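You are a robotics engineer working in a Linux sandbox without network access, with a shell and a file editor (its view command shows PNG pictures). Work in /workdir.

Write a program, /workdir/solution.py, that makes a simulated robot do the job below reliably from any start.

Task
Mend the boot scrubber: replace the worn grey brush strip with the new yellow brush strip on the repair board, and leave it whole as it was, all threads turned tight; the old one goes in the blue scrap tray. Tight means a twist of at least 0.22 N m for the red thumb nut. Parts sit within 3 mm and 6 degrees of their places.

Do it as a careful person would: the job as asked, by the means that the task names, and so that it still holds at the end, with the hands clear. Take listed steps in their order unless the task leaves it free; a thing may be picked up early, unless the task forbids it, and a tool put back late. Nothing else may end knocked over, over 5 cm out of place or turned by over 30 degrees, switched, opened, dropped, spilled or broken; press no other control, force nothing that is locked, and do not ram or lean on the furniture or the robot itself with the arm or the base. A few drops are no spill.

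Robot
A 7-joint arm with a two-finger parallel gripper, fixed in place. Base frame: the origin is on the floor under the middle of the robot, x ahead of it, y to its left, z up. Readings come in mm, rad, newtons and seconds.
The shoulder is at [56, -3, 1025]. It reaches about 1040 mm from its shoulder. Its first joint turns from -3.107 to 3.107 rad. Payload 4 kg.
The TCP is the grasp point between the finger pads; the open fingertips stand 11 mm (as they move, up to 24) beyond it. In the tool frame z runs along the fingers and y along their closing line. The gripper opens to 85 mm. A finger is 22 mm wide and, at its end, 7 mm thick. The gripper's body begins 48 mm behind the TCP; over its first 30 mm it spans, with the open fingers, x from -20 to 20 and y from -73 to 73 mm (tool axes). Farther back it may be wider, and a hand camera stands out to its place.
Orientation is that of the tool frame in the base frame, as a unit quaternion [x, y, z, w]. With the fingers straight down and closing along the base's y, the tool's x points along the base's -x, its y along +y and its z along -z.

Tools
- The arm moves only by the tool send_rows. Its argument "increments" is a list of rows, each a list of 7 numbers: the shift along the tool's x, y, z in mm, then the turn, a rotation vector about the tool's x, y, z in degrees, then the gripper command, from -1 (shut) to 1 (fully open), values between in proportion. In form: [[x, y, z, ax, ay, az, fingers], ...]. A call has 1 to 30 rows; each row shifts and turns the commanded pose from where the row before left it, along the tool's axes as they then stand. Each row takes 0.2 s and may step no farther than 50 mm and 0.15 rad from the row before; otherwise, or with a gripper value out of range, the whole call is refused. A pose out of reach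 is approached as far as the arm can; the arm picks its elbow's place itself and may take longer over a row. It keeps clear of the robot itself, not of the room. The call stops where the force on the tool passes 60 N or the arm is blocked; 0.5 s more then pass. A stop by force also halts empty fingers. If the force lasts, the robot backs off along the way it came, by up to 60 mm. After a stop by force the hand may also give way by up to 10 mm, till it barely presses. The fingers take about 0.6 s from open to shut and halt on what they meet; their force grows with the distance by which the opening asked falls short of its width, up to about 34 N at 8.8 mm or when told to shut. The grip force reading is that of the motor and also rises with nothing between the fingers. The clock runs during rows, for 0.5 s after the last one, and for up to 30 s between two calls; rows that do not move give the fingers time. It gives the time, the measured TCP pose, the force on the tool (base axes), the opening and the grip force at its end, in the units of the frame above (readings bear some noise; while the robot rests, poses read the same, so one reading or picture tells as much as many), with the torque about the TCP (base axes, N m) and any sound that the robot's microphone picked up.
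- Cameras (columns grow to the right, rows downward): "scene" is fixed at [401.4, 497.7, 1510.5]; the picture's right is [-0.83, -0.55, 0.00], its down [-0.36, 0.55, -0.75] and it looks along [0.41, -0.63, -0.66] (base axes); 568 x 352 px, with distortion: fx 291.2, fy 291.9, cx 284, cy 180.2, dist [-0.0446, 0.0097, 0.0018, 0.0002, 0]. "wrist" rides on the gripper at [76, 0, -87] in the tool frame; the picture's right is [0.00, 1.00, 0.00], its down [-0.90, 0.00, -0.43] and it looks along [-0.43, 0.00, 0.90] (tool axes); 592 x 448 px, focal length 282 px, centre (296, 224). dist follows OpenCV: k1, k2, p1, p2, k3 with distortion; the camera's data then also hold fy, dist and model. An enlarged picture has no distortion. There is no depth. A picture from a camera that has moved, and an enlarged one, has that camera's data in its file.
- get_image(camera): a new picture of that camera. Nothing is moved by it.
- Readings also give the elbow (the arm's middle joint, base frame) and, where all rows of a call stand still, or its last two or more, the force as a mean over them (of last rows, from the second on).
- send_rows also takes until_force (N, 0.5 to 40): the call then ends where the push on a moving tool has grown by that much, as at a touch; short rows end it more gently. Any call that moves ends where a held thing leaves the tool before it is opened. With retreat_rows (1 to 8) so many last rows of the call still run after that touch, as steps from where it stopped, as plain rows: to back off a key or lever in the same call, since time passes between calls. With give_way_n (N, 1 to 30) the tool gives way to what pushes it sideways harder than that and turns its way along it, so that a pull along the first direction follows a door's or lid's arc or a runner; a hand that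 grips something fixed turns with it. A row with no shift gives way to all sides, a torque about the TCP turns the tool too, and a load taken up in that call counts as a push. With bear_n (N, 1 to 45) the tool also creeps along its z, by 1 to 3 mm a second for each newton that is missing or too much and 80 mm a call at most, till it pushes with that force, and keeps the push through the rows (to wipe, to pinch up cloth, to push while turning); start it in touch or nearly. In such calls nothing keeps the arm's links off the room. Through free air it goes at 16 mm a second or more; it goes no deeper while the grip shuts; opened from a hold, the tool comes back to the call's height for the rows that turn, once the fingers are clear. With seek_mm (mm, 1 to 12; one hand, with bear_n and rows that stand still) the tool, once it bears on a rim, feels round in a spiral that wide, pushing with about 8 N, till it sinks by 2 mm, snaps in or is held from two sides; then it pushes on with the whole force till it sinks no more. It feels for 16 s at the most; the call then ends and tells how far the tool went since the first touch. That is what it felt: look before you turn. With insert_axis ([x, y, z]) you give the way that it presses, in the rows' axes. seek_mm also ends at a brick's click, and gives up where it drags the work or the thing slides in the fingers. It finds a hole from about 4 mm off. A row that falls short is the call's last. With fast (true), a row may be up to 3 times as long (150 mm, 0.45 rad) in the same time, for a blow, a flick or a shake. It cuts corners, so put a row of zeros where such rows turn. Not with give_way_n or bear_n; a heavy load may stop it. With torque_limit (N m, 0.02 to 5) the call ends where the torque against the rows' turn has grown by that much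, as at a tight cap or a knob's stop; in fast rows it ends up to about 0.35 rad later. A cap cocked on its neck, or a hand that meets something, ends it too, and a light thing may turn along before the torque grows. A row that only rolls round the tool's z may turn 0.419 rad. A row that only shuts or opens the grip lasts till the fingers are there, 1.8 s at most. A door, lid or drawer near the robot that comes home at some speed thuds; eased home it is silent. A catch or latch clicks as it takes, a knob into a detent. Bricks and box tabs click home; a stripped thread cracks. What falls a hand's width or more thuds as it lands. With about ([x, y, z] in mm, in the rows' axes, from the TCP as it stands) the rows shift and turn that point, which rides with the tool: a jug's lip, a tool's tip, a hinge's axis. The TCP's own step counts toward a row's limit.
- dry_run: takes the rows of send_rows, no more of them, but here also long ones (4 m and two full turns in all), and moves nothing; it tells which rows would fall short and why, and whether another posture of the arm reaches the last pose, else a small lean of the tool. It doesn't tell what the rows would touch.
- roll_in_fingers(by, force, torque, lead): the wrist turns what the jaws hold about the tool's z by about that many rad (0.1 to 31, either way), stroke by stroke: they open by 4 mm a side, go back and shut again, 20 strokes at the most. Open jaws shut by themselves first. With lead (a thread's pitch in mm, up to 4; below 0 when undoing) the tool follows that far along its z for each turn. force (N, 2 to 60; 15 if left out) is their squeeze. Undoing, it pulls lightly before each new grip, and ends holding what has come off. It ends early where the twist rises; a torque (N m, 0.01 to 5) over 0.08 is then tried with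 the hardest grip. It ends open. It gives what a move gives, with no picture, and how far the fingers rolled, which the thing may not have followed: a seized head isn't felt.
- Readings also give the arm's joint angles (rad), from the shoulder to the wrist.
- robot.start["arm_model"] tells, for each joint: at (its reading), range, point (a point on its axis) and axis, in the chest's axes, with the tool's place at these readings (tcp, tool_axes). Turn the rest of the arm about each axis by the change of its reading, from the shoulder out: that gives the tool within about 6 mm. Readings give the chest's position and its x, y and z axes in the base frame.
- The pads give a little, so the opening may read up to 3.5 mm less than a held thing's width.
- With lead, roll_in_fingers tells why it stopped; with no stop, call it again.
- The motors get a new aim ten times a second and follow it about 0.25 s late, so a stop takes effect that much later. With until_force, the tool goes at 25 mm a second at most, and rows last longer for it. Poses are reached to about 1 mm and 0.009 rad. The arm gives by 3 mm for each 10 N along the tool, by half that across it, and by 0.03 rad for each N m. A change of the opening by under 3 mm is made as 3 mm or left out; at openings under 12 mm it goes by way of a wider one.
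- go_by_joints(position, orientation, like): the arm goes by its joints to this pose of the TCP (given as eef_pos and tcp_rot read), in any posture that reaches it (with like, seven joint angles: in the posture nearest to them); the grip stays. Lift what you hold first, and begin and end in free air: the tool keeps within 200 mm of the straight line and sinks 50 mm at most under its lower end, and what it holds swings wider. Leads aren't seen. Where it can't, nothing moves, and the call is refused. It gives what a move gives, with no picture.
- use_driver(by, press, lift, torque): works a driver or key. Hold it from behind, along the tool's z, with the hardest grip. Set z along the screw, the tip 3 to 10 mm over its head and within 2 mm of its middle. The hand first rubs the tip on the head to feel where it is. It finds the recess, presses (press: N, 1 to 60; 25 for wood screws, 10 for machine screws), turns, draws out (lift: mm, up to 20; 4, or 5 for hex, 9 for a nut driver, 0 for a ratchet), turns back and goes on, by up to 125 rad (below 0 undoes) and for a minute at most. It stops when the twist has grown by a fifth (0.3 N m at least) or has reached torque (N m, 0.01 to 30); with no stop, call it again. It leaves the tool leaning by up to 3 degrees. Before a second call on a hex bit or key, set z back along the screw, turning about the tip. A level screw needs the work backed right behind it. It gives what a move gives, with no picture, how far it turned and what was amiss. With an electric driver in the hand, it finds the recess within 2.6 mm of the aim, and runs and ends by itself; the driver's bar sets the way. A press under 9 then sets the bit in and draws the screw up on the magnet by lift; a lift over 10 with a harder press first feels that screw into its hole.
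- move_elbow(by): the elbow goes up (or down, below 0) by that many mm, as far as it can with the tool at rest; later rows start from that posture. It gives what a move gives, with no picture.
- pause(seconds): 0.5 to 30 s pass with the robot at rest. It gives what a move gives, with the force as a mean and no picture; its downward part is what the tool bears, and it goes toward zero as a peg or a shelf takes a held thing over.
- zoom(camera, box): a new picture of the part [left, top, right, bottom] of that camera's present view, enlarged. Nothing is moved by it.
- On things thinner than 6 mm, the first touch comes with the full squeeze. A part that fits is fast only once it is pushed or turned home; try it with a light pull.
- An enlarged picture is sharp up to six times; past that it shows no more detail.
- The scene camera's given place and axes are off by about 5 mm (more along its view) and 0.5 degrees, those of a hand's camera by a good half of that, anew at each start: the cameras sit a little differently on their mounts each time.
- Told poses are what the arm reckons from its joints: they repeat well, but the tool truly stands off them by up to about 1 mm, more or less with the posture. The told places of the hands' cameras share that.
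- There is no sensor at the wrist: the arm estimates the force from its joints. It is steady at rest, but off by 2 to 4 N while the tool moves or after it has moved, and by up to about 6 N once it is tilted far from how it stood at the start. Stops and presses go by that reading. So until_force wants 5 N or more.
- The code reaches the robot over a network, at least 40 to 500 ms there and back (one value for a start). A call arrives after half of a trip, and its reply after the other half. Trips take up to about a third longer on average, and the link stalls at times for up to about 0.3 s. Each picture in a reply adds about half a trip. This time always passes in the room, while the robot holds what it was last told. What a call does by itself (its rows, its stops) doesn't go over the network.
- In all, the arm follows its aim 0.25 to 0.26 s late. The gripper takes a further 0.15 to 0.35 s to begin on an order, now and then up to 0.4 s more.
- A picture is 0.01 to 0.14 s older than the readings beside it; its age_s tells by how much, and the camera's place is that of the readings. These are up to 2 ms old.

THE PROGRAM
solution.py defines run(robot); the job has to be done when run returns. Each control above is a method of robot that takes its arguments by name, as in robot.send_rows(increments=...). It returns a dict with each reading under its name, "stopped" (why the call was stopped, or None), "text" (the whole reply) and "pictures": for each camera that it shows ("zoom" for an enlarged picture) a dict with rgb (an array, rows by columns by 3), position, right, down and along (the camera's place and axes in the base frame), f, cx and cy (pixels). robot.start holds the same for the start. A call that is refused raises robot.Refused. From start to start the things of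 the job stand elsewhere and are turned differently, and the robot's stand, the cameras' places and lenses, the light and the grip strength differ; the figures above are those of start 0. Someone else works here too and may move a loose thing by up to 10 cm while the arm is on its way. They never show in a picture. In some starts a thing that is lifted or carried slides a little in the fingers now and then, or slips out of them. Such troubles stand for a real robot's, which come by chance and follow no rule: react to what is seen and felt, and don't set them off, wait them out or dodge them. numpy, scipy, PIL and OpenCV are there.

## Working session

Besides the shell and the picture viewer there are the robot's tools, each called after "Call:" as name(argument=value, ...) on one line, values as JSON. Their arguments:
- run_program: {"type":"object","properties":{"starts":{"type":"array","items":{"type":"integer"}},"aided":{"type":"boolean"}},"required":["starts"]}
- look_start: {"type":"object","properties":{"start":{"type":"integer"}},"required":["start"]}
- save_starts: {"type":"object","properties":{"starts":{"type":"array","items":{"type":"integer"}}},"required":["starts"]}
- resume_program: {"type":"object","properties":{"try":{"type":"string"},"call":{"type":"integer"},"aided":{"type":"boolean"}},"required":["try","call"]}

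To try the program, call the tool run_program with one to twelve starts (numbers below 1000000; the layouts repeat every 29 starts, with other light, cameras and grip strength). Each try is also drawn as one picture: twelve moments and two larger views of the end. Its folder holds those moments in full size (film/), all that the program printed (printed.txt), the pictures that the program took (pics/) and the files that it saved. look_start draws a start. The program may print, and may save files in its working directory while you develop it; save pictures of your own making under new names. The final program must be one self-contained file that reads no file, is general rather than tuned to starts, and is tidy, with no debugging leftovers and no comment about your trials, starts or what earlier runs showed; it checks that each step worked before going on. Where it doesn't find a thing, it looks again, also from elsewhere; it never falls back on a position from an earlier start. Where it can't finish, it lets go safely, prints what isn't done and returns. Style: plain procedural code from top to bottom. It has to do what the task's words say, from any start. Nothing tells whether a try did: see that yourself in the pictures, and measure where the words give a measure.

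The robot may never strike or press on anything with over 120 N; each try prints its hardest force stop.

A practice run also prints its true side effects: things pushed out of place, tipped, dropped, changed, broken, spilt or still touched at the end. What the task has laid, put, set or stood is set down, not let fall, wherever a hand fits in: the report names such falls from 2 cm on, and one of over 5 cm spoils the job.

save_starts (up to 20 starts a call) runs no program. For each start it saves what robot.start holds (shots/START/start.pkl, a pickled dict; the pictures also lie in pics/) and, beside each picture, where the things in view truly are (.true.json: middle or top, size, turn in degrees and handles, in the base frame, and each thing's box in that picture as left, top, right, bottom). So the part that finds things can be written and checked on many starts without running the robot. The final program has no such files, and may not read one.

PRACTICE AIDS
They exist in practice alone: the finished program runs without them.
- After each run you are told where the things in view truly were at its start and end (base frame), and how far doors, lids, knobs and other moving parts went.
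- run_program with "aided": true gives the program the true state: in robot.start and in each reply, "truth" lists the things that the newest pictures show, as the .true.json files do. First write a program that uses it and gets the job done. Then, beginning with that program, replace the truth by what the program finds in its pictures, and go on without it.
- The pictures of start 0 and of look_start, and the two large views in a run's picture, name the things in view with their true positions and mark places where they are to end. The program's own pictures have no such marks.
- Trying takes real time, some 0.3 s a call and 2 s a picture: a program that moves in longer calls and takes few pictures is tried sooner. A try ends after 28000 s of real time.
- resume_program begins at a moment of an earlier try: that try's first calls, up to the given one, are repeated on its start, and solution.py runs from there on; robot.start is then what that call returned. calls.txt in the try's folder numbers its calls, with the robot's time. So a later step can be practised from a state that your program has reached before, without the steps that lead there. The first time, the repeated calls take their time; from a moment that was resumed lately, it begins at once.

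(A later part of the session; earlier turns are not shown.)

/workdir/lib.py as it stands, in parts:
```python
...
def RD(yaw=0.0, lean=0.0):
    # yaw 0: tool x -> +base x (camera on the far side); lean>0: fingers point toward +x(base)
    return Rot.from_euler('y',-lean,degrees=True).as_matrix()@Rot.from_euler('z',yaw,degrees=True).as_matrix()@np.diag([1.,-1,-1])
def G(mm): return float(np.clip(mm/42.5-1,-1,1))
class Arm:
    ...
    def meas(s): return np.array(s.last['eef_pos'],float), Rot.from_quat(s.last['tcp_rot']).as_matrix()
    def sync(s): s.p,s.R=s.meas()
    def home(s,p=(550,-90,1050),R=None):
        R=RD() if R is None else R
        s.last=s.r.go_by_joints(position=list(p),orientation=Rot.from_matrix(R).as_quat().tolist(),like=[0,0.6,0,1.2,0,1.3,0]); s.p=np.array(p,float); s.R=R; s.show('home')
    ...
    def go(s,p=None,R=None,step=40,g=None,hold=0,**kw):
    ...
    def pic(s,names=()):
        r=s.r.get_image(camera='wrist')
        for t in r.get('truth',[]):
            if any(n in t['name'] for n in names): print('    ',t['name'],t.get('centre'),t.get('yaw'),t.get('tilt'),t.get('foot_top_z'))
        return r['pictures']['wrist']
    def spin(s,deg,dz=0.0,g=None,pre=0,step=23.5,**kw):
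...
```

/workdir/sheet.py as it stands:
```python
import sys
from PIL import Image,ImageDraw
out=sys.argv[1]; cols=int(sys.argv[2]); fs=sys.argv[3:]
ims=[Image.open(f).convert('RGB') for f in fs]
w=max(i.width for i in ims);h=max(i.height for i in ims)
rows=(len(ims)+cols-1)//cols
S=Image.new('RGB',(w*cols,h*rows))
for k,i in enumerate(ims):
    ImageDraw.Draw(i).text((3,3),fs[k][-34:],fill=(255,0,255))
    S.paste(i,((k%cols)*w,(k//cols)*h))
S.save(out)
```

```bash
cd /workdir; cut -c1-250 runs/013_start0/printed.txt | grep -v -- '-95.0, 865' | grep -v ' j7'; tail -4 runs/013_start0/calls.txt
```

```text
go [ 649.8 -285.2  882.2] t 375.3 pos [649.8, -285.2, 882.2] q [0.834, -0.551, 0.0, 0.001] F [0.3, -1.0, -1.3] T [0.12, 0.08, -0.12] open 46.3 0.0 ['mean force: [0.25, -1.02, -1.3]']
spin -170.0 t 378.4 pos [649.5, -285.1, 882.2] q [0.623, 0.782, 0.001, 0.001] F [-0.2, -1.0, 0.1] T [0.22, -0.01, 0.08] open 46.3 0.1 []
go [ 649.8 -285.2  882.2] t 379.6 pos [649.7, -285.1, 882.2] q [0.623, 0.782, 0.002, 0.001] F [-0.1, -0.9, 0.4] T [0.21, 0.0, 0.06] open 33.6 34.3 ['mean force: [-0.08, -0.91, 0.37]']
spin 5.0 t 380.4 pos [649.7, -285.1, 882.2] q [0.656, 0.755, 0.001, 0.001] F [1.2, -1.3, 1.3] T [0.34, 0.05, 0.15] open 33.6 34.0 []
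spin 5.0 t 381.1 pos [649.7, -285.1, 882.1] q [0.689, 0.724, 0.001, 0.001] F [1.1, -1.4, 0.7] T [0.22, 0.07, 0.09] open 33.6 34.0 []
spin 5.0 t 381.9 pos [649.7, -285.1, 882.1] q [0.719, 0.695, 0.001, 0.001] F [0.7, -0.8, 0.1] T [0.19, 0.1, 0.07] open 33.6 33.4 []
spin 5.0 t 382.7 pos [649.8, -285.1, 882.1] q [0.748, 0.663, 0.001, 0.001] F [-2.7, -2.4, 1.0] T [0.42, -0.22, -0.06] open 33.6 34.0 []
spin 5.0 t 383.4 pos [649.8, -285.1, 882.1] q [0.777, 0.63, 0.001, 0.001] F [-1.1, -2.0, -0.8] T [0.38, -0.1, 0.05] open 33.6 33.7 []
spin 5.0 t 384.2 pos [649.8, -285.1, 882.1] q [0.804, 0.595, 0.001, 0.002] F [-0.5, -3.4, -0.5] T [0.51, -0.01, -0.02] open 33.6 33.7 []
     red thumb nut [650.0, -285.0, 866.0] -69.0 0 [857.0, 874.0]
spin 5.0 t 385.1 pos [649.8, -285.1, 882.1] q [0.829, 0.56, 0.001, 0.001] F [0.5, -2.5, -1.3] T [0.45, 0.12, 0.01] open 33.6 33.2 []
spin 5.0 t 385.8 pos [649.8, -285.1, 882.1] q [0.853, 0.522, 0.001, 0.002] F [-0.3, -1.2, -0.7] T [0.26, 0.02, 0.0] open 33.6 33.7 []
spin 5.0 t 386.6 pos [649.8, -285.1, 882.1] q [0.874, 0.486, 0.001, 0.002] F [-0.6, -2.7, -0.4] T [0.44, -0.01, -0.01] open 33.6 33.6 []
spin 5.0 t 387.4 pos [649.8, -285.1, 882.0] q [0.895, 0.446, 0.001, 0.002] F [0.0, -2.9, -0.8] T [0.4, -0.03, 0.05] open 33.6 34.0 []
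spin 5.0 t 388.1 pos [649.8, -285.1, 882.0] q [0.914, 0.405, 0.001, 0.003] F [-0.3, -2.2, -1.2] T [0.4, 0.08, 0.07] open 33.6 34.1 []
spin 5.0 t 388.9 pos [649.8, -285.1, 882.0] q [0.93, 0.368, 0.001, 0.003] F [0.0, -3.2, -0.3] T [0.48, 0.06, 0.09] open 33.6 33.7 []
     red thumb nut [650.0, -285.0, 866.0] -99.0 0 [857.0, 874.0]
spin 5.0 t 389.8 pos [649.8, -285.1, 882.0] q [0.946, 0.323, 0.001, 0.003] F [0.9, -2.4, -0.1] T [0.36, 0.13, 0.07] open 33.6 33.7 []
spin 5.0 t 390.5 pos [649.8, -285.1, 882.0] q [0.959, 0.283, 0.001, 0.003] F [1.1, -1.5, -0.8] T [0.18, 0.24, 0.09] open 33.6 33.8 []
spin 5.0 t 391.3 pos [649.8, -285.0, 882.0] q [0.97, 0.241, 0.001, 0.004] F [1.9, -0.6, -1.1] T [0.04, 0.16, 0.08] open 33.6 34.0 []
spin 5.0 t 392.0 pos [649.8, -285.1, 881.9] q [0.98, 0.2, 0.001, 0.003] F [1.5, -0.3, -1.3] T [0.03, 0.1, 0.03] open 33.6 34.0 []
spin 5.0 t 392.8 pos [649.8, -285.1, 881.9] q [0.988, 0.157, 0.001, 0.004] F [1.1, -0.8, -0.6] T [0.06, 0.24, 0.09] open 33.6 34.3 []
spin 5.0 t 393.6 pos [649.8, -285.1, 881.9] q [0.994, 0.113, 0.001, 0.004] F [1.9, -1.7, -0.2] T [0.4, 0.22, 0.06] open 33.6 33.3 []
     red thumb nut [650.0, -285.0, 866.0] -129.0 0 [857.0, 874.0]
spin 5.0 t 394.4 pos [649.9, -285.1, 881.9] q [0.998, 0.069, 0.0, 0.005] F [1.2, -0.8, -0.6] T [0.0, 0.05, -0.01] open 33.6 33.6 []
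spin 5.0 t 395.2 pos [649.9, -285.1, 881.9] q [1.0, 0.026, 0.0, 0.004] F [-0.9, -1.4, -0.4] T [0.28, -0.14, -0.01] open 33.6 33.6 []
spin 5.0 t 395.9 pos [649.8, -285.1, 881.9] q [1.0, -0.017, 0.003, 0.004] F [-1.2, -1.1, 0.0] T [0.13, 0.0, 0.0] open 33.6 33.5 []
spin 5.0 t 396.7 pos [649.9, -285.1, 881.8] q [0.998, -0.061, 0.001, 0.004] F [0.8, -1.6, -1.0] T [0.18, 0.13, -0.08] open 33.6 33.5 []
spin 5.0 t 397.5 pos [649.9, -285.1, 881.8] q [0.995, -0.104, 0.0, 0.004] F [0.7, -2.1, -1.4] T [0.37, 0.12, -0.07] open 33.6 33.6 []
spin 5.0 t 398.2 pos [649.9, -285.1, 881.8] q [0.989, -0.15, 0.0, 0.004] F [0.4, -0.9, -1.0] T [0.16, 0.19, -0.07] open 33.6 33.9 []
     red thumb nut [650.0, -285.0, 866.0] -159.0 0 [857.0, 874.0]
spin 5.0 t 399.1 pos [649.9, -285.1, 881.8] q [0.982, -0.19, 0.0, 0.004] F [1.9, 0.9, -1.8] T [0.0, 0.37, -0.03] open 33.6 33.7 []
spin 5.0 t 399.9 pos [649.9, -285.1, 881.8] q [0.972, -0.234, 0.0, 0.004] F [1.3, -0.5, -1.3] T [0.17, 0.29, 0.02] open 33.6 34.0 []
spin 5.0 t 400.6 pos [649.8, -285.1, 881.8] q [0.962, -0.274, 0.002, 0.003] F [2.0, -0.4, -1.0] T [0.22, 0.21, 0.0] open 33.6 33.7 []
spin 5.0 t 402.1 pos [649.8, -285.1, 881.8] q [0.949, -0.317, 0.002, 0.003] F [2.8, -1.9, -1.3] T [0.2, 0.4, -0.09] open 33.6 33.8 []
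spin 5.0 t 402.9 pos [649.9, -285.1, 881.7] q [0.934, -0.358, 0.001, 0.003] F [1.5, -1.7, -1.4] T [0.23, 0.17, -0.05] open 33.6 33.7 []
spin 5.0 t 403.7 pos [649.9, -285.1, 881.7] q [0.917, -0.399, 0.001, 0.004] F [1.4, -4.2, -0.6] T [0.55, 0.22, -0.12] open 33.6 33.5 []
     red thumb nut [650.0, -285.0, 865.0] 172.0 0 [857.0, 874.0]
spin 5.0 t 404.6 pos [649.8, -285.2, 881.8] q [0.898, -0.439, 0.003, 0.002] F [1.3, -2.6, -0.4] T [0.46, 0.2, -0.03] open 33.6 33.7 []
spin 5.0 t 405.3 pos [649.9, -285.2, 881.8] q [0.88, -0.476, 0.002, 0.003] F [0.0, -2.3, -0.1] T [0.25, 0.19, 0.04] open 33.6 33.8 []
spin 5.0 t 406.1 pos [649.9, -285.2, 881.7] q [0.858, -0.513, 0.002, 0.002] F [0.2, -1.3, 0.0] T [0.31, 0.01, 0.02] open 33.6 33.9 []
spin 5.0 t 406.9 pos [649.9, -285.2, 881.7] q [0.834, -0.551, 0.002, 0.002] F [0.7, -1.1, -0.6] T [0.32, 0.2, 0.0] open 33.6 33.9 []
spin 5.0 t 407.6 pos [649.9, -285.2, 881.7] q [0.81, -0.586, 0.001, 0.003] F [1.2, -0.8, 0.2] T [0.26, 0.21, 0.03] open 33.6 34.4 []
spin 5.0 t 408.4 pos [649.9, -285.3, 881.7] q [0.784, -0.621, 0.0, 0.002] F [1.0, -1.2, -0.3] T [0.25, 0.2, 0.02] open 33.6 33.5 []
     red thumb nut [650.0, -285.0, 865.0] 142.0 0 [857.0, 874.0]
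spin 5.0 t 409.2 pos [649.9, -285.3, 881.7] q [0.756, -0.655, 0.001, 0.002] F [0.7, -1.6, 0.1] T [0.31, 0.13, -0.06] open 33.6 33.5 []
spin 5.0 t 410.0 pos [649.9, -285.3, 881.7] q [0.727, -0.687, 0.0, 0.002] F [1.9, -1.5, 1.0] T [0.2, 0.23, 0.04] open 33.6 34.1 []
spin 5.0 t 410.8 pos [649.9, -285.3, 881.7] q [-0.696, 0.718, 0.001, -0.002] F [0.1, -1.8, 1.2] T [0.52, 0.14, -0.06] open 33.6 34.1 []
spin 5.0 t 411.5 pos [649.8, -285.3, 881.7] q [-0.664, 0.748, -0.001, -0.002] F [-0.2, -3.3, 1.1] T [0.58, 0.06, 0.08] open 33.6 33.7 []
spin 5.0 t 412.3 pos [649.8, -285.7, 881.8] q [-0.631, 0.776, 0.0, -0.002] F [-1.2, -4.7, 1.1] T [0.61, 0.01, 0.09] open 33.1 33.6 []
spin 5.0 t 413.2 pos [649.8, -285.7, 881.8] q [-0.598, 0.802, 0.0, -0.002] F [-2.6, -4.0, -0.2] T [0.49, 0.21, 0.2] open 33.1 34.1 []
     red thumb nut [650.0, -285.0, 865.0] 115.0 0 [857.0, 874.0]
spin 5.0 t 414.0 pos [649.8, -285.6, 881.8] q [-0.561, 0.828, 0.0, -0.002] F [-3.9, -3.9, -1.9] T [0.36, 0.08, 0.12] open 33.1 34.4 []
spin 5.0 t 414.9 pos [649.7, -285.5, 881.8] q [-0.523, 0.852, 0.0, -0.002] F [-2.8, -3.2, -2.0] T [0.38, 0.22, 0.04] open 32.9 33.8 []
spin 5.0 t 415.6 pos [649.8, -285.4, 881.9] q [-0.49, 0.872, -0.001, -0.003] F [-2.4, -3.0, -0.8] T [0.2, 0.14, 0.15] open 32.9 33.9 []
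spin 5.0 t 416.5 pos [649.8, -285.3, 881.9] q [-0.45, 0.893, 0.0, -0.001] F [0.7, -1.5, -0.1] T [0.18, 0.28, 0.29] open 32.9 33.7 []
spin 5.0 t 417.3 pos [649.7, -285.2, 881.9] q [-0.412, 0.911, 0.0, -0.001] F [0.5, -1.1, -0.5] T [0.03, -0.04, 0.27] open 32.9 33.1 []
spin 5.0 t 418.0 pos [649.8, -285.2, 881.9] q [-0.373, 0.928, 0.0, -0.001] F [1.6, -1.6, -1.2] T [0.01, 0.08, 0.3] open 32.9 34.0 []
     red thumb nut [650.0, -285.0, 865.0] 89.0 0 [857.0, 874.0]
spin 5.0 t 418.9 pos [649.9, -285.2, 882.0] q [-0.331, 0.943, -0.001, 0.0] F [1.0, -2.1, -2.2] T [0.15, 0.26, 0.54] open 32.9 33.9 []
   pause t 421.4 pos [649.9, -285.2, 882.2] q [-0.325, 0.946, -0.001, 0.0] F [2.0, -2.0, -1.7] T [0.1, 0.13, 0.04] open 32.9 33.6 ['mean force: [1.94, -2.18, -1.87]']
     red thumb nut [650.0, -285.0, 865.0] 84.0 0 [857.0, 874.0]
     boot scrubber frame [650.0, -190.0, 813.0] -90.0 0 [759.0, 866.0]
go [ 649.8 -285.2  882.2] t 423.4 pos [649.9, -285.2, 882.1] q [-0.325, 0.946, -0.001, 0.0] F [2.2, -2.9, -0.7] T [0.41, 0.33, -0.04] open 45.6 0.0 ['mean force: [2.1, -3.11, -1.74]']
     red thumb nut [650.0, -285.0, 865.0] 84.0 0 [857.0, 874.0]
     boot scrubber frame [650.0, -190.0, 813.0] -90.0 0 [759.0, 866.0]
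276 421.4 s pause
277 421.5 s get_image
278 423.4 s send_rows
279 423.5 s get_image
```

```bash
cd /workdir; cat > solution.py <<'E'
import sys; sys.path.insert(0,'/workdir')
from lib import *
def run(robot):
    a=Arm(robot)
    a.go(g=G(46))
    a.spin(-170)
    a.go(g=-1)
    for i in range(24):
        a.spin(6,step=3)
        if i%3==2: a.pic(['nut','frame'])
    a.go(g=G(46))
    a.pic(['nut','frame'])
E
```

```text
(no output)
```

Call:
resume_program(try="runs/013_start0", call=278, aided=true)

```text
start 0: the program ran to its end; ended at 456 s after 37 calls; force stops 0; side effects: none; picture: runs/014_start0/film.png
truly, at the start (base frame, mm): yellow brush strip middle [569.0, -190.0, 786.0], turned -90.0 degrees; yellow brush strip middle [625.0, -15.0, 778.0], turned 0.0 degrees; yellow brush strip middle [677.0, -190.0, 786.0], turned -90.0 degrees; yellow brush strip middle [731.0, -190.0, 786.0], turned -90.0 degrees; black side brush middle [650.0, -105.0, 821.0], turned -90.0 degrees; black side brush middle [650.0, -275.0, 821.0], turned 90.0 degrees; red thumb nut middle [650.0, -95.0, 865.0], turned -90.0 degrees; red thumb nut middle [650.0, -285.0, 865.0], turned -90.0 degrees; worn grey brush strip middle [623.0, -190.0, 785.0], turned -90.0 degrees; scrap tray top [625.0, 88.0, 763.0], turned -90.0 degrees
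truly, at the end (base frame, mm): yellow brush strip middle [569.0, -190.0, 786.0], turned -90.0 degrees; yellow brush strip middle [625.0, -15.0, 778.0], turned 0.0 degrees; yellow brush strip middle [677.0, -190.0, 786.0], turned -90.0 degrees; yellow brush strip middle [731.0, -190.0, 786.0], turned -90.0 degrees; black side brush middle [650.0, -105.0, 821.0], turned -90.0 degrees; black side brush middle [651.0, -274.0, 821.0], turned 89.0 degrees; red thumb nut middle [650.0, -95.0, 865.0], turned -90.0 degrees; red thumb nut middle [650.0, -285.0, 865.0], turned 60.0 degrees; worn grey brush strip middle [623.0, -190.0, 785.0], turned -90.0 degrees; scrap tray top [625.0, 88.0, 763.0], turned -90.0 degrees; boot scrubber frame middle [650.0, -190.0, 813.0], turned -90.0 degrees; repair board middle [625.0, -190.0, 754.0], turned -90.0 degrees; boot scrubber leaflet middle [941.0, -159.0, 883.0], turned -89.0 degrees; blue scrap tray middle [625.0, 88.0, 774.0], turned -90.0 degrees; beige rag middle [592.0, -669.0, 767.0], its own corners [[603.0, -675.0, 753.0], [675.0, -716.0, 753.0], [525.0, -771.0, 757.0], [520.0, -629.0, 753.0]], 38% lying open
.0 0 [857.0, 874.0]
     red thumb nut [650.0, -285.0, 865.0] 61.0 0 [857.0, 874.0]
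     boot scrubber frame [650.0, -190.0, 813.0] -90.0 0 [759.0, 866.0]
spin 6.0 t 446.2 pos [650.1, -285.7, 882.1] q [0.83, -0.558, 0.001, 0.001] F [1.7, -2.2, -1.5] T [0.36, 0.14, 0.15] open 33.6 33.3 []
      j7 -0.972
spin 6.0 t 447.2 pos [650.1, -285.8, 882.2] q [0.802, -0.598, 0.0, 0.0] F [1.1, -1.9, -0.6] T [0.32, 0.25, 0.27] open 32.9 33.6 []
      j7 -1.061
spin 6.0 t 448.2 pos [650.1, -286.1, 882.1] q [0.771, -0.637, 0.001, 0.001] F [0.2, -4.3, -0.4] T [0.22, -0.04, 0.53] open 33.1 33.6 []
      j7 -1.154
     red thumb nut [650.0, -95.0, 865.0] -90.0 0 [857.0, 874.0]
     red thumb nut [650.0, -285.0, 865.0] 61.0 0 [857.0, 874.0]
     boot scrubber frame [650.0, -190.0, 813.0] -90.0 0 [759.0, 866.0]
spin 6.0 t 449.2 pos [649.9, -284.8, 882.0] q [0.736, -0.677, 0.0, 0.001] F [-1.2, -3.5, -1.1] T [0.49, -0.42, 0.35] open 33.6 34.2 []
      j7 -1.253
spin 6.0 t 450.2 pos [649.9, -285.3, 882.0] q [-0.697, 0.717, -0.001, -0.002] F [-3.0, -2.1, -1.6] T [0.29, 0.08, 0.37] open 34.1 34.0 []
      j7 -1.358
spin 6.0 t 451.1 pos [649.9, -285.6, 882.1] q [-0.659, 0.752, 0.0, -0.003] F [-3.3, -2.8, -2.2] T [0.32, -0.13, 0.11] open 33.6 33.2 []
      j7 -1.464
     red thumb nut [650.0, -95.0, 865.0] -90.0 0 [857.0, 874.0]
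     red thumb nut [650.0, -285.0, 865.0] 60.0 0 [857.0, 874.0]
     boot scrubber frame [650.0, -190.0, 813.0] -90.0 0 [759.0, 866.0]
spin 6.0 t 452.2 pos [649.8, -285.5, 882.1] q [-0.618, 0.786, -0.002, -0.004] F [-1.7, -3.0, -1.7] T [0.35, 0.22, 0.14] open 32.9 33.5 []
      j7 -1.564
spin 6.0 t 453.2 pos [650.1, -284.4, 882.1] q [-0.582, 0.813, 0.0, -0.001] F [0.6, -1.4, -2.4] T [0.08, -0.12, 0.36] open 33.1 33.1 []
      j7 -1.644
spin 6.0 t 454.1 pos [649.8, -285.4, 881.9] q [-0.535, 0.845, -0.003, -0.001] F [0.7, -0.9, -1.3] T [0.12, 0.3, 0.33] open 33.6 33.7 []
      j7 -1.751
     red thumb nut [650.0, -95.0, 865.0] -90.0 0 [857.0, 874.0]
     red thumb nut [650.0, -285.0, 865.0] 60.0 0 [857.0, 874.0]
     boot scrubber frame [650.0, -190.0, 813.0] -90.0 0 [759.0, 866.0]
go [ 649.7 -285.3  882. ] t 456.1 pos [649.7, -285.6, 881.6] q [-0.531, 0.848, -0.003, -0.001] F [0.6, -1.9, 1.0] T [0.21, 0.1, -0.19] open 46.3 0.1 ['mean force: [0.16, -1.68, -0.12]']
     red thumb nut [650.0, -95.0, 865.0] -90.0 0 [857.0, 874.0]
     red thumb nut [650.0, -285.0, 865.0] 60.0 0 [857.0, 874.0]
     boot scrubber frame [650.0, -190.0, 813.0] -90.0 0 [759.0, 866.0]
```

```bash
cd /workdir; cut -c1-250 runs/014_start0/printed.txt | grep -v -- '-95.0, 865' | grep -v ' j7'
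```

```text
go [ 649.7 -285.3  882. ] t 424.2 pos [649.6, -285.3, 882.1] q [-0.326, 0.946, -0.001, -0.001] F [2.3, -2.9, -0.7] T [0.42, 0.33, -0.02] open 45.6 0.0 ['mean force: [2.24, -2.88, -0.73]']
spin -170.0 t 427.6 pos [649.6, -285.0, 881.9] q [0.97, 0.243, 0.001, 0.003] F [-0.8, 0.1, -0.4] T [0.05, -0.13, -0.09] open 45.6 0.1 []
go [ 649.7 -285.3  882. ] t 429.5 pos [649.6, -285.2, 881.7] q [0.97, 0.243, 0.002, 0.003] F [-0.6, -1.1, 0.7] T [0.36, -0.02, -0.13] open 33.6 34.3 ['mean force: [-0.43, 0.02, 0.32]']
spin 6.0 t 430.4 pos [649.8, -285.1, 881.6] q [0.981, 0.195, 0.0, 0.002] F [-0.8, -0.5, -0.1] T [0.0, -0.15, 0.37] open 34.1 34.0 []
spin 6.0 t 431.4 pos [649.7, -285.2, 881.6] q [0.99, 0.144, 0.0, 0.0] F [0.5, 0.0, -1.2] T [-0.21, -0.1, 0.13] open 33.6 34.0 []
spin 6.0 t 432.5 pos [649.3, -285.1, 881.9] q [0.996, 0.091, 0.001, 0.002] F [0.9, -0.4, -0.7] T [0.27, 0.25, 0.02] open 32.9 33.9 []
     red thumb nut [650.0, -285.0, 865.0] 83.0 0 [857.0, 874.0]
     boot scrubber frame [650.0, -190.0, 813.0] -90.0 0 [759.0, 866.0]
spin 6.0 t 433.5 pos [650.1, -284.9, 881.7] q [0.999, 0.042, 0.0, 0.002] F [1.7, -2.2, -0.2] T [0.17, 0.27, 0.22] open 32.9 34.0 []
spin 6.0 t 434.5 pos [650.2, -284.9, 881.7] q [1.0, -0.01, -0.001, 0.002] F [0.3, -2.2, -1.9] T [0.11, 0.02, 0.53] open 32.9 33.6 []
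spin 6.0 t 435.5 pos [650.2, -284.9, 881.7] q [0.998, -0.059, -0.001, 0.001] F [0.7, -2.4, -0.4] T [0.06, 0.19, 0.54] open 32.9 33.9 []
     red thumb nut [650.0, -285.0, 865.0] 70.0 0 [857.0, 874.0]
     boot scrubber frame [650.0, -190.0, 813.0] -90.0 0 [759.0, 866.0]
spin 6.0 t 436.5 pos [650.3, -285.0, 881.6] q [0.994, -0.112, 0.0, 0.001] F [1.0, -2.8, -0.7] T [0.34, 0.07, 0.47] open 33.1 34.5 []
spin 6.0 t 438.2 pos [649.9, -284.9, 881.6] q [0.986, -0.168, -0.001, -0.001] F [2.0, -2.5, -1.2] T [0.11, 0.51, 0.21] open 33.6 34.3 []
spin 6.0 t 439.2 pos [649.8, -284.8, 881.8] q [0.976, -0.219, 0.001, 0.001] F [1.0, -0.9, -0.8] T [0.0, 0.24, 0.44] open 34.1 33.9 []
     red thumb nut [650.0, -285.0, 865.0] 63.0 0 [857.0, 874.0]
     boot scrubber frame [650.0, -190.0, 813.0] -90.0 0 [759.0, 866.0]
spin 6.0 t 440.2 pos [649.8, -284.8, 882.0] q [0.962, -0.271, 0.001, 0.0] F [0.9, -1.2, -0.1] T [0.1, 0.27, 0.27] open 33.6 33.7 []
spin 6.0 t 441.2 pos [650.3, -285.2, 882.1] q [0.946, -0.324, 0.0, -0.001] F [0.4, -0.8, -0.2] T [0.13, -0.02, 0.11] open 33.1 33.5 []
spin 6.0 t 442.2 pos [650.0, -284.9, 882.2] q [0.929, -0.369, 0.003, 0.001] F [-0.3, -2.1, -0.3] T [0.32, -0.12, 0.42] open 32.9 33.4 []
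     red thumb nut [650.0, -285.0, 865.0] 63.0 0 [857.0, 874.0]
     boot scrubber frame [650.0, -190.0, 813.0] -90.0 0 [759.0, 866.0]
spin 6.0 t 443.2 pos [650.0, -285.0, 882.1] q [0.91, -0.414, 0.002, 0.001] F [-0.1, -2.8, 0.6] T [0.43, 0.01, 0.49] open 33.1 33.1 []
spin 6.0 t 444.2 pos [650.2, -285.2, 882.1] q [0.886, -0.464, 0.0, 0.001] F [0.3, -2.5, 0.4] T [0.41, 0.25, 0.3] open 33.6 33.8 []
spin 6.0 t 445.2 pos [650.2, -285.3, 882.1] q [0.859, -0.511, 0.001, 0.0] F [0.8, -3.4, -0.6] T [0.32, 0.21, 0.3] open 34.1 34.4 []
     red thumb nut [650.0, -285.0, 865.0] 61.0 0 [857.0, 874.0]
     boot scrubber frame [650.0, -190.0, 813.0] -90.0 0 [759.0, 866.0]
spin 6.0 t 446.2 pos [650.1, -285.7, 882.1] q [0.83, -0.558, 0.001, 0.001] F [1.7, -2.2, -1.5] T [0.36, 0.14, 0.15] open 33.6 33.3 []
spin 6.0 t 447.2 pos [650.1, -285.8, 882.2] q [0.802, -0.598, 0.0, 0.0] F [1.1, -1.9, -0.6] T [0.32, 0.25, 0.27] open 32.9 33.6 []
spin 6.0 t 448.2 pos [650.1, -286.1, 882.1] q [0.771, -0.637, 0.001, 0.001] F [0.2, -4.3, -0.4] T [0.22, -0.04, 0.53] open 33.1 33.6 []
     red thumb nut [650.0, -285.0, 865.0] 61.0 0 [857.0, 874.0]
     boot scrubber frame [650.0, -190.0, 813.0] -90.0 0 [759.0, 866.0]
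spin 6.0 t 449.2 pos [649.9, -284.8, 882.0] q [0.736, -0.677, 0.0, 0.001] F [-1.2, -3.5, -1.1] T [0.49, -0.42, 0.35] open 33.6 34.2 []
spin 6.0 t 450.2 pos [649.9, -285.3, 882.0] q [-0.697, 0.717, -0.001, -0.002] F [-3.0, -2.1, -1.6] T [0.29, 0.08, 0.37] open 34.1 34.0 []
spin 6.0 t 451.1 pos [649.9, -285.6, 882.1] q [-0.659, 0.752, 0.0, -0.003] F [-3.3, -2.8, -2.2] T [0.32, -0.13, 0.11] open 33.6 33.2 []
     red thumb nut [650.0, -285.0, 865.0] 60.0 0 [857.0, 874.0]
     boot scrubber frame [650.0, -190.0, 813.0] -90.0 0 [759.0, 866.0]
spin 6.0 t 452.2 pos [649.8, -285.5, 882.1] q [-0.618, 0.786, -0.002, -0.004] F [-1.7, -3.0, -1.7] T [0.35, 0.22, 0.14] open 32.9 33.5 []
spin 6.0 t 453.2 pos [650.1, -284.4, 882.1] q [-0.582, 0.813, 0.0, -0.001] F [0.6, -1.4, -2.4] T [0.08, -0.12, 0.36] open 33.1 33.1 []
spin 6.0 t 454.1 pos [649.8, -285.4, 881.9] q [-0.535, 0.845, -0.003, -0.001] F [0.7, -0.9, -1.3] T [0.12, 0.3, 0.33] open 33.6 33.7 []
     red thumb nut [650.0, -285.0, 865.0] 60.0 0 [857.0, 874.0]
     boot scrubber frame [650.0, -190.0, 813.0] -90.0 0 [759.0, 866.0]
go [ 649.7 -285.3  882. ] t 456.1 pos [649.7, -285.6, 881.6] q [-0.531, 0.848, -0.003, -0.001] F [0.6, -1.9, 1.0] T [0.21, 0.1, -0.19] open 46.3 0.1 ['mean force: [0.16, -1.68, -0.12]']
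     red thumb nut [650.0, -285.0, 865.0] 60.0 0 [857.0, 874.0]
     boot scrubber frame [650.0, -190.0, 813.0] -90.0 0 [759.0, 866.0]
```

```bash
cd /workdir; cat > solution.py <<'E'
import sys,json; sys.path.insert(0,'/workdir')
from lib import *
def proj(pic,P):
    d=np.array(P,float)-pic['position']
    return pic['cx']+pic['f']*d@pic['right']/(d@pic['along']), pic['cy']+pic['f']*d@pic['down']/(d@pic['along'])
def run(robot):
    a=Arm(robot)
    sc=robot.start['pictures']['scene']
    nuts=[t['centre'] for t in robot.start['truth'] if 'nut' in t['name']]
    a.home((600,-80,1100),RD(0,20))
    pic=a.pic()
    a.go(g=-1); pic=a.pic()
    if abs(sc['along'][0]-0.4146)<0.01:
        P=sc['position']+450*sc['along']+100*sc['down']
        for x,g in ((sc['right'],G(44)),(-sc['along'],G(44)),(-sc['along'],1)):
            R=np.array([x,np.cross(sc['down'],x),sc['down']]).T; R=Rot.from_matrix(R).as_matrix()
            try:
                a.last=robot.go_by_joints(position=P.tolist(),orientation=Rot.from_matrix(R).as_quat().tolist()); a.sync()
            except robot.Refused as e: print(e); continue
            a.go(g=g,hold=1)
            robot.zoom(camera='scene',box=[184,130,384,275])
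        a.home((600,-80,1100),RD(0,20))
    a.go(g=1)
    N=np.array(max(nuts,key=lambda c:c[1]))+[0,0,9]
    for yaw,lean,off in ((0,0,(0,0,50)),(0,0,(0,0,12)),(90,0,(0,0,12)),(90,0,(0,0,50)),(0,25,(0,0,40)),(-90,0,(0,0,12)),(-90,0,(0,0,50)),(-60,20,(-30,-40,60)),(0,10,(-60,50,60)),(0,10,(-60,-50,60))):
        a.go(N+off,RD(yaw,lean),hold=1)
        r=a.last; p,R=a.meas()
        cam=dict(position=p+R@[76,0,-87.5],right=R@[0,1,0],down=R@[-.902,0,-.431],along=R@[-.431,0,.902],f=282.1,cx=296,cy=224)
        u,v=proj(cam,N)
        z=robot.zoom(camera='wrist',box=[int(u-66),int(v-50),int(u+66),int(v+50)])
        if yaw==0 and lean==0: print(z.keys(),z['text'],{k:v for k,v in z['pictures']['zoom'].items() if k!='rgb'})
E
```

```text
(no output)
```

Call:
run_program(starts=[0,4,5], aided=true)

```text
start 0: the program ran to its end; ended at 54 s after 35 calls; force stops 0; side effects: none; picture: runs/015_start0/film.png
truly, at the start (base frame, mm): yellow brush strip middle [569.0, -190.0, 786.0], turned -90.0 degrees; yellow brush strip middle [625.0, -15.0, 778.0], turned 0.0 degrees; yellow brush strip middle [677.0, -190.0, 786.0], turned -90.0 degrees; yellow brush strip middle [731.0, -190.0, 786.0], turned -90.0 degrees; black side brush middle [650.0, -105.0, 821.0], turned -90.0 degrees; black side brush middle [650.0, -275.0, 821.0], turned 90.0 degrees; red thumb nut middle [650.0, -95.0, 865.0], turned -90.0 degrees; red thumb nut middle [650.0, -285.0, 865.0], turned -90.0 degrees; worn grey brush strip middle [623.0, -190.0, 785.0], turned -90.0 degrees; scrap tray top [625.0, 88.0, 763.0], turned -90.0 degrees
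truly, at the end (base frame, mm): yellow brush strip middle [569.0, -190.0, 786.0], turned -90.0 degrees; yellow brush strip middle [625.0, -15.0, 778.0], turned 0.0 degrees; yellow brush strip middle [677.0, -190.0, 786.0], turned -90.0 degrees; yellow brush strip middle [731.0, -190.0, 786.0], turned -90.0 degrees; black side brush middle [650.0, -105.0, 821.0], turned -90.0 degrees; black side brush middle [650.0, -275.0, 821.0], turned 90.0 degrees; red thumb nut middle [650.0, -95.0, 865.0], turned -90.0 degrees; red thumb nut middle [650.0, -285.0, 865.0], turned -90.0 degrees; worn grey brush strip middle [623.0, -190.0, 785.0], turned -90.0 degrees; scrap tray top [625.0, 88.0, 763.0], turned -90.0 degrees; boot scrubber frame middle [650.0, -190.0, 813.0], turned -90.0 degrees; repair board middle [625.0, -190.0, 754.0], turned -90.0 degrees; blue scrap tray middle [625.0, 88.0, 774.0], turned -90.0 degrees; boot scrubber leaflet middle [941.0, -159.0, 883.0], turned -89.0 degrees; black polish lid middle [760.0, 210.0, 764.0], turned -80.0 degrees
pos [599.9, -80.4, 1099.5] q [0.985, 0.001, 0.175, 0.002] F [1.2, 1.0, -1.6] T [-0.2, 0.04, -0.05] open 84.7 0.1 []
go [ 600.  -80. 1100.] t 32.9 pos [600.2, -80.1, 1099.6] q [0.985, 0.002, 0.175, 0.001] F [1.1, 1.0, -1.6] T [-0.24, 0.03, -0.05] open 84.7 0.1 ['mean force: [1.11, 1.0, -1.58]']
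go [650. -95. 924.] t 34.7 pos [649.6, -95.0, 923.9] q [1.0, -0.001, -0.001, 0.001] F [-0.1, -2.2, -0.3] T [0.29, -0.01, -0.14] open 84.7 0.1 []
dict_keys(['stopped', 'text', '4.48 times; it has an f, cx and cy of its own', 'truth', 'pictures']) 4.48 times; it has an f, cx and cy of its own {'position': array([ 726.4,  -94.9, 1011.5]), 'right': array([-0.0041, -1.    ,  0.0019]), 'down': array([-0.9028,  0.0045,  0.43  ]), 'along': array([-0.43  , -0.    , -0.9028]), 'f': 1264.0, 'cx': 300.5, 'cy': 152.3, 'age_s': 0.051}
go [650. -95. 886.] t 35.7 pos [650.4, -94.8, 885.6] q [1.0, -0.002, 0.0, 0.001] F [0.7, -2.2, -1.1] T [0.28, 0.16, 0.01] open 84.7 0.0 []
dict_keys(['stopped', 'text', '4.48 times; it has an f, cx and cy of its own', 'truth', 'pictures']) 4.48 times; it has an f, cx and cy of its own {'position': array([727.1, -94.7, 973. ]), 'right': array([-0.0046, -1.    ,  0.0017]), 'down': array([-0.9029,  0.0049,  0.4298]), 'along': array([-4.298e-01,  4.000e-04, -9.029e-01]), 'f': 1264.0, 'cx': 296.0, 'cy': -44.8, 'age_s': 0.032}
go [650. -95. 886.] t 39.2 pos [650.3, -95.1, 886.2] q [0.707, 0.707, 0.001, 0.001] F [1.4, -3.8, 1.3] T [0.52, 0.18, -0.09] open 84.7 0.0 []
go [650. -95. 924.] t 40.2 pos [649.9, -94.6, 924.6] q [0.707, 0.707, 0.001, 0.001] F [1.5, -3.0, -0.1] T [0.35, 0.19, -0.11] open 84.7 0.0 []
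go [650. -95. 914.] t 43.7 pos [650.1, -95.0, 914.6] q [0.976, -0.001, 0.218, -0.001] F [-1.4, -0.9, -1.3] T [0.08, -0.41, 0.12] open 84.7 0.0 []
go [650. -95. 886.] t 47.1 pos [650.0, -95.0, 886.2] q [0.708, -0.706, 0.001, -0.001] F [0.7, -3.5, 2.4] T [0.41, 0.12, 0.13] open 84.7 0.0 []
go [650. -95. 924.] t 48.2 pos [650.3, -94.8, 924.8] q [0.708, -0.706, 0.002, -0.002] F [-2.8, -1.4, -0.5] T [0.11, -0.43, 0.04] open 84.7 0.0 []
go [ 620. -135.  934.] t 50.1 pos [619.4, -135.0, 933.9] q [0.852, -0.493, 0.154, -0.086] F [0.6, 0.0, 0.1] T [-0.04, 0.03, 0.02] open 84.7 0.0 []
go [590. -45. 934.] t 52.8 pos [589.9, -45.0, 934.2] q [0.996, 0.001, 0.087, 0.001] F [0.8, -3.9, 0.7] T [0.48, 0.16, 0.05] open 84.7 0.1 []
go [ 590. -145.  934.] t 54.2 pos [589.7, -145.2, 933.3] q [0.996, 0.0, 0.086, 0.0] F [0.5, -1.0, -1.3] T [0.05, -0.01, 0.03] open 84.7 0.0 []

start 4: the program ran to its end; ended at 37 s after 25 calls; force stops 0; side effects: none; picture: runs/015_start4/film.png
truly, at the start (base frame, mm): yellow brush strip middle [619.0, -190.0, 786.0], turned -90.0 degrees; yellow brush strip middle [596.0, -2.0, 778.0], turned -6.0 degrees; yellow brush strip middle [727.0, -190.0, 786.0], turned -90.0 degrees; yellow brush strip middle [781.0, -190.0, 786.0], turned -90.0 degrees; black side brush middle [700.0, -106.0, 821.0], turned -90.0 degrees; black side brush middle [700.0, -275.0, 821.0], turned 90.0 degrees; red thumb nut middle [700.0, -95.0, 865.0], turned -90.0 degrees; red thumb nut middle [700.0, -285.0, 865.0], turned -90.0 degrees; worn grey brush strip middle [673.0, -190.0, 785.0], turned -90.0 degrees; scrap tray top [675.0, 88.0, 763.0], turned -90.0 degrees; repair board middle [675.0, -190.0, 754.0], turned -90.0 degrees; boot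 scrubber frame middle [700.0, -190.0, 813.0], turned -90.0 degrees
truly, at the end (base frame, mm): yellow brush strip middle [619.0, -190.0, 786.0], turned -90.0 degrees; yellow brush strip middle [596.0, -2.0, 778.0], turned -6.0 degrees; yellow brush strip middle [727.0, -190.0, 786.0], turned -90.0 degrees; yellow brush strip middle [781.0, -190.0, 786.0], turned -90.0 degrees; black side brush middle [700.0, -106.0, 821.0], turned -90.0 degrees; black side brush middle [700.0, -275.0, 821.0], turned 90.0 degrees; red thumb nut middle [700.0, -95.0, 865.0], turned -90.0 degrees; red thumb nut middle [700.0, -285.0, 865.0], turned -90.0 degrees; worn grey brush strip middle [673.0, -190.0, 785.0], turned -90.0 degrees; scrap tray top [675.0, 88.0, 763.0], turned -90.0 degrees; boot scrubber frame middle [700.0, -190.0, 813.0], turned -90.0 degrees; repair board middle [675.0, -190.0, 754.0], turned -90.0 degrees; blue scrap tray middle [675.0, 88.0, 774.0], turned -90.0 degrees; boot scrubber leaflet middle [1015.0, -185.0, 883.0], turned -93.0 degrees; black polish lid middle [810.0, 210.0, 764.0], turned -80.0 degrees
5, -0.002, 0.174, -0.001] F [3.4, -0.5, -1.2] T [0.04, 0.48, -0.02] open 0.0 25.6 ['mean force: [3.46, -0.49, -1.22]']
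go [ 600.  -80. 1100.] t 12.1 pos [599.7, -80.2, 1099.8] q [0.985, -0.002, 0.174, -0.001] F [3.5, -0.5, -1.2] T [0.05, 0.48, -0.02] open 85.1 0.1 ['mean force: [3.45, -0.47, -1.19]']
go [700. -95. 924.] t 14.3 pos [700.0, -94.7, 923.8] q [1.0, 0.001, 0.0, 0.001] F [-1.7, 0.0, 0.5] T [-0.11, -0.17, -0.01] open 85.1 0.1 []
dict_keys(['stopped', 'text', '4.48 times; it has an f, cx and cy of its own', 'truth', 'pictures']) 4.48 times; it has an f, cx and cy of its own {'position': array([ 776.4,  -93.9, 1011.5]), 'right': array([ 7.0e-04, -1.0e+00,  1.7e-03]), 'down': array([-9.028e-01,  1.000e-04,  4.301e-01]), 'along': array([-0.4301, -0.0019, -0.9028]), 'f': 1264.0, 'cx': 296.0, 'cy': 152.3, 'age_s': 0.052}
go [700. -95. 886.] t 16.0 pos [699.3, -94.7, 885.5] q [1.0, 0.001, 0.0, 0.001] F [-0.2, -1.8, 0.9] T [0.21, 0.01, -0.04] open 85.1 0.1 []
dict_keys(['stopped', 'text', '4.48 times; it has an f, cx and cy of its own', 'truth', 'pictures']) 4.48 times; it has an f, cx and cy of its own {'position': array([775.9, -94.1, 973.2]), 'right': array([ 0.001 , -1.    ,  0.0019]), 'down': array([-0.9029, -0.    ,  0.4298]), 'along': array([-0.4299, -0.0022, -0.9029]), 'f': 1264.0, 'cx': 296.0, 'cy': -35.8, 'age_s': 0.024}
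go [700. -95. 886.] t 19.7 pos [699.8, -94.5, 885.8] q [0.708, 0.706, -0.001, 0.001] F [0.6, -0.3, -0.8] T [-0.04, 0.15, -0.08] open 85.1 0.0 []
go [700. -95. 924.] t 21.0 pos [700.1, -94.9, 924.2] q [0.708, 0.706, -0.001, 0.002] F [-1.1, 0.0, 1.2] T [0.0, -0.11, -0.06] open 85.1 0.2 []
go [700. -95. 914.] t 24.8 pos [699.3, -94.8, 914.2] q [0.976, -0.002, 0.217, 0.0] F [1.0, -1.1, 0.7] T [0.1, 0.32, 0.01] open 85.1 0.1 []
go [700. -95. 886.] t 28.6 pos [700.1, -95.4, 885.2] q [0.708, -0.706, 0.002, 0.002] F [0.5, -0.1, 2.3] T [-0.01, 0.24, 0.02] open 85.1 0.0 []
go [700. -95. 924.] t 29.9 pos [699.9, -94.6, 924.2] q [0.708, -0.706, 0.002, 0.001] F [0.1, -2.0, 1.3] T [0.19, 0.15, -0.07] open 85.1 0.1 []
go [ 670. -135.  934.] t 32.0 pos [669.4, -134.8, 933.9] q [0.854, -0.49, 0.153, -0.087] F [1.3, -0.8, 0.2] T [0.01, 0.25, -0.23] open 85.1 0.0 []
go [640. -45. 934.] t 34.9 pos [639.9, -45.5, 933.6] q [0.996, 0.001, 0.088, 0.001] F [-0.2, -2.0, 1.9] T [0.32, 0.07, -0.11] open 85.1 0.0 []
go [ 640. -145.  934.] t 36.7 pos [639.3, -145.6, 933.9] q [0.996, 0.0, 0.088, 0.0] F [-0.4, 1.4, 0.6] T [-0.26, 0.24, -0.19] open 85.1 0.2 []

start 5: the program ran to its end; ended at 37 s after 25 calls; force stops 0; side effects: none; picture: runs/015_start5/film.png
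truly, at the start (base frame, mm): yellow brush strip middle [669.0, -40.0, 786.0], turned -90.0 degrees; yellow brush strip middle [725.0, 135.0, 778.0], turned 0.0 degrees; yellow brush strip middle [777.0, -40.0, 786.0], turned -90.0 degrees; yellow brush strip middle [831.0, -40.0, 786.0], turned -90.0 degrees; black side brush middle [750.0, 44.0, 821.0], turned -90.0 degrees; black side brush middle [750.0, -125.0, 821.0], turned 90.0 degrees; red thumb nut middle [750.0, 55.0, 865.0], turned -90.0 degrees; red thumb nut middle [750.0, -135.0, 865.0], turned -90.0 degrees; worn grey brush strip middle [723.0, -40.0, 785.0], turned -90.0 degrees; scrap tray top [725.0, 238.0, 763.0], turned -90.0 degrees
truly, at the end (base frame, mm): yellow brush strip middle [669.0, -40.0, 786.0], turned -90.0 degrees; yellow brush strip middle [725.0, 135.0, 778.0], turned 0.0 degrees; yellow brush strip middle [777.0, -40.0, 786.0], turned -90.0 degrees; yellow brush strip middle [831.0, -40.0, 786.0], turned -90.0 degrees; black side brush middle [750.0, 44.0, 821.0], turned -90.0 degrees; black side brush middle [750.0, -125.0, 821.0], turned 90.0 degrees; red thumb nut middle [750.0, 55.0, 865.0], turned -90.0 degrees; red thumb nut middle [750.0, -135.0, 865.0], turned -90.0 degrees; worn grey brush strip middle [723.0, -40.0, 785.0], turned -90.0 degrees; scrap tray top [725.0, 238.0, 763.0], turned -90.0 degrees; boot scrubber frame middle [750.0, -40.0, 813.0], turned -90.0 degrees; repair board middle [725.0, -40.0, 754.0], turned -90.0 degrees; blue scrap tray middle [725.0, 238.0, 774.0], turned -90.0 degrees; boot scrubber leaflet middle [1034.0, 20.0, 883.0], turned -88.0 degrees; black polish lid middle [860.0, 360.0, 764.0], turned -80.0 degrees; black polish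 tin middle [860.0, 360.0, 758.0], turned -80.0 degrees
.001, 0.174, -0.002] F [-1.7, -0.3, 0.3] T [0.12, -0.29, -0.07] open 0.0 30.1 ['mean force: [-1.64, -0.41, 0.25]']
go [ 600.  -80. 1100.] t 12.0 pos [600.4, -80.2, 1099.6] q [0.985, -0.001, 0.174, -0.002] F [-1.7, -0.4, 0.3] T [0.13, -0.29, -0.06] open 85.2 0.1 ['mean force: [-1.67, -0.38, 0.27]']
go [750.  55. 924.] t 14.5 pos [750.1, 55.6, 924.0] q [1.0, -0.001, 0.0, 0.002] F [-0.7, -0.8, -0.8] T [0.16, -0.16, -0.08] open 85.2 0.1 []
dict_keys(['stopped', 'text', '4.48 times; it has an f, cx and cy of its own', 'truth', 'pictures']) 4.48 times; it has an f, cx and cy of its own {'position': array([ 826.5,   55.7, 1011.6]), 'right': array([-0.0035, -1.    ,  0.0021]), 'down': array([-0.9031,  0.0041,  0.4295]), 'along': array([-4.295e-01, -3.000e-04, -9.031e-01]), 'f': 1264.0, 'cx': 296.0, 'cy': 152.3, 'age_s': 0.021}
go [750.  55. 886.] t 15.9 pos [749.9, 55.2, 885.7] q [1.0, -0.001, 0.0, 0.001] F [-0.4, -1.6, 0.4] T [0.18, -0.12, -0.05] open 85.2 0.0 []
dict_keys(['stopped', 'text', '4.48 times; it has an f, cx and cy of its own', 'truth', 'pictures']) 4.48 times; it has an f, cx and cy of its own {'position': array([826.6,  55.4, 973.6]), 'right': array([-0.0032, -1.    ,  0.0019]), 'down': array([-0.9032,  0.0037,  0.4293]), 'along': array([-4.293e-01, -4.000e-04, -9.032e-01]), 'f': 1264.0, 'cx': 296.0, 'cy': -40.3, 'age_s': 0.04}
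go [750.  55. 886.] t 19.6 pos [749.9, 55.5, 885.1] q [0.708, 0.706, 0.0, 0.0] F [-1.1, -0.5, 0.1] T [0.03, -0.23, 0.01] open 85.2 0.2 []
go [750.  55. 924.] t 21.1 pos [750.1, 55.2, 924.4] q [0.708, 0.706, 0.001, 0.001] F [-0.7, -1.1, 0.3] T [0.13, -0.15, -0.02] open 85.2 0.0 []
go [750.  55. 914.] t 24.7 pos [749.6, 55.1, 914.2] q [0.976, -0.001, 0.217, 0.001] F [-1.1, -0.3, 0.8] T [0.05, -0.17, -0.12] open 85.2 0.1 []
go [750.  55. 886.] t 28.4 pos [749.3, 54.8, 885.9] q [0.708, -0.706, -0.001, -0.001] F [-0.7, 0.0, -0.2] T [-0.02, -0.07, 0.05] open 85.2 0.0 []
go [750.  55. 924.] t 29.6 pos [750.1, 54.5, 924.4] q [0.708, -0.706, 0.0, -0.001] F [0.5, -1.3, -0.1] T [0.2, 0.01, -0.07] open 85.2 0.1 []
go [720.  15. 934.] t 31.8 pos [719.1, 15.5, 933.4] q [0.853, -0.492, 0.149, -0.088] F [-2.0, 0.5, 0.9] T [-0.06, -0.17, -0.06] open 85.2 0.1 []
go [690. 105. 934.] t 34.7 pos [690.3, 105.1, 933.6] q [0.996, 0.002, 0.086, 0.002] F [-1.0, -1.1, 0.2] T [0.16, -0.23, 0.16] open 85.2 0.0 []
go [690.   5. 934.] t 36.3 pos [689.1, 4.9, 933.3] q [0.996, 0.002, 0.086, 0.002] F [-1.2, -0.4, 0.9] T [-0.03, -0.16, 0.04] open 85.2 0.0 []
```

```bash
cd /workdir; ls -ld --time-style=full-iso runs/01[5-7]*/{solution.py,printed.txt}; cut -c1-250 runs/015_start0/printed.txt;  python3 sheet.py tmp/a.png 3 $(ls runs/015_start0/pics/*.png | tail -n +3 | head -9)
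```

```text
-rw-r--r-- 1 agent agent 3375 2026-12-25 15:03:41.907135292 +0000 runs/015_start0/printed.txt
-rw-r--r-- 1 agent agent 1753 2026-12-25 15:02:50.941752630 +0000 runs/015_start0/solution.py
-rw-r--r-- 1 agent agent 2694 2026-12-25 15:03:25.661495094 +0000 runs/015_start4/printed.txt
-rw-r--r-- 1 agent agent 1753 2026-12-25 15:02:51.362445365 +0000 runs/015_start4/solution.py
-rw-r--r-- 1 agent agent 2700 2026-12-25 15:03:26.359328539 +0000 runs/015_start5/printed.txt
-rw-r--r-- 1 agent agent 1753 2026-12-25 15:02:50.378462444 +0000 runs/015_start5/solution.py
home t 7.5 pos [600.2, -79.8, 1100.3] q [0.985, 0.001, 0.175, 0.001] F [-0.7, -0.6, -0.6] T [0.04, -0.21, 0.1] open 85.2 0.1 []
go [ 600.  -80. 1100.] t 9.1 pos [600.1, -80.1, 1099.7] q [0.985, 0.001, 0.174, 0.001] F [-0.6, -0.4, -0.6] T [0.01, -0.2, 0.09] open 0.0 27.1 ['mean force: [-0.54, -0.4, -0.56]']
go [ 551.4  270.9 1138.8] t 19.4 pos [551.4, 270.8, 1138.8] q [-0.269, 0.896, 0.338, -0.102] F [-1.4, -3.0, 1.2] T [0.24, -0.1, -0.45] open 43.9 0.0 ['mean force: [-1.43, -2.96, 1.19]']
go [ 551.8  270.6 1138.7] t 25.2 pos [551.7, 270.5, 1138.8] q [0.441, 0.824, 0.167, -0.312] F [-1.5, 0.5, -1.6] T [0.05, 0.01, -0.39] open 43.9 0.0 ['mean force: [-1.54, 0.48, -1.57]']
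go [ 551.7  270.5 1138.8] t 27.4 pos [551.7, 270.6, 1138.8] q [0.441, 0.824, 0.167, -0.312] F [-1.5, 0.5, -1.6] T [0.07, 0.0, -0.37] open 84.7 0.0 ['mean force: [-1.54, 0.48, -1.55]']
home t 32.1 pos [599.9, -80.4, 1099.5] q [0.985, 0.001, 0.175, 0.002] F [1.2, 1.0, -1.6] T [-0.2, 0.04, -0.05] open 84.7 0.1 []
go [ 600.  -80. 1100.] t 32.9 pos [600.2, -80.1, 1099.6] q [0.985, 0.002, 0.175, 0.001] F [1.1, 1.0, -1.6] T [-0.24, 0.03, -0.05] open 84.7 0.1 ['mean force: [1.11, 1.0, -1.58]']
go [650. -95. 924.] t 34.7 pos [649.6, -95.0, 923.9] q [1.0, -0.001, -0.001, 0.001] F [-0.1, -2.2, -0.3] T [0.29, -0.01, -0.14] open 84.7 0.1 []
dict_keys(['stopped', 'text', '4.48 times; it has an f, cx and cy of its own', 'truth', 'pictures']) 4.48 times; it has an f, cx and cy of its own {'position': array([ 726.4,  -94.9, 1011.5]), 'right': array([-0.0041, -1.    ,  0.0019]), 'down': arra
go [650. -95. 886.] t 35.7 pos [650.4, -94.8, 885.6] q [1.0, -0.002, 0.0, 0.001] F [0.7, -2.2, -1.1] T [0.28, 0.16, 0.01] open 84.7 0.0 []
dict_keys(['stopped', 'text', '4.48 times; it has an f, cx and cy of its own', 'truth', 'pictures']) 4.48 times; it has an f, cx and cy of its own {'position': array([727.1, -94.7, 973. ]), 'right': array([-0.0046, -1.    ,  0.0017]), 'down': array([
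go [650. -95. 886.] t 39.2 pos [650.3, -95.1, 886.2] q [0.707, 0.707, 0.001, 0.001] F [1.4, -3.8, 1.3] T [0.52, 0.18, -0.09] open 84.7 0.0 []
go [650. -95. 924.] t 40.2 pos [649.9, -94.6, 924.6] q [0.707, 0.707, 0.001, 0.001] F [1.5, -3.0, -0.1] T [0.35, 0.19, -0.11] open 84.7 0.0 []
go [650. -95. 914.] t 43.7 pos [650.1, -95.0, 914.6] q [0.976, -0.001, 0.218, -0.001] F [-1.4, -0.9, -1.3] T [0.08, -0.41, 0.12] open 84.7 0.0 []
go [650. -95. 886.] t 47.1 pos [650.0, -95.0, 886.2] q [0.708, -0.706, 0.001, -0.001] F [0.7, -3.5, 2.4] T [0.41, 0.12, 0.13] open 84.7 0.0 []
go [650. -95. 924.] t 48.2 pos [650.3, -94.8, 924.8] q [0.708, -0.706, 0.002, -0.002] F [-2.8, -1.4, -0.5] T [0.11, -0.43, 0.04] open 84.7 0.0 []
go [ 620. -135.  934.] t 50.1 pos [619.4, -135.0, 933.9] q [0.852, -0.493, 0.154, -0.086] F [0.6, 0.0, 0.1] T [-0.04, 0.03, 0.02] open 84.7 0.0 []
go [590. -45. 934.] t 52.8 pos [589.9, -45.0, 934.2] q [0.996, 0.001, 0.087, 0.001] F [0.8, -3.9, 0.7] T [0.48, 0.16, 0.05] open 84.7 0.1 []
go [ 590. -145.  934.] t 54.2 pos [589.7, -145.2, 933.3] q [0.996, 0.0, 0.086, 0.0] F [0.5, -1.0, -1.3] T [0.05, -0.01, 0.03] open 84.7 0.0 []
```

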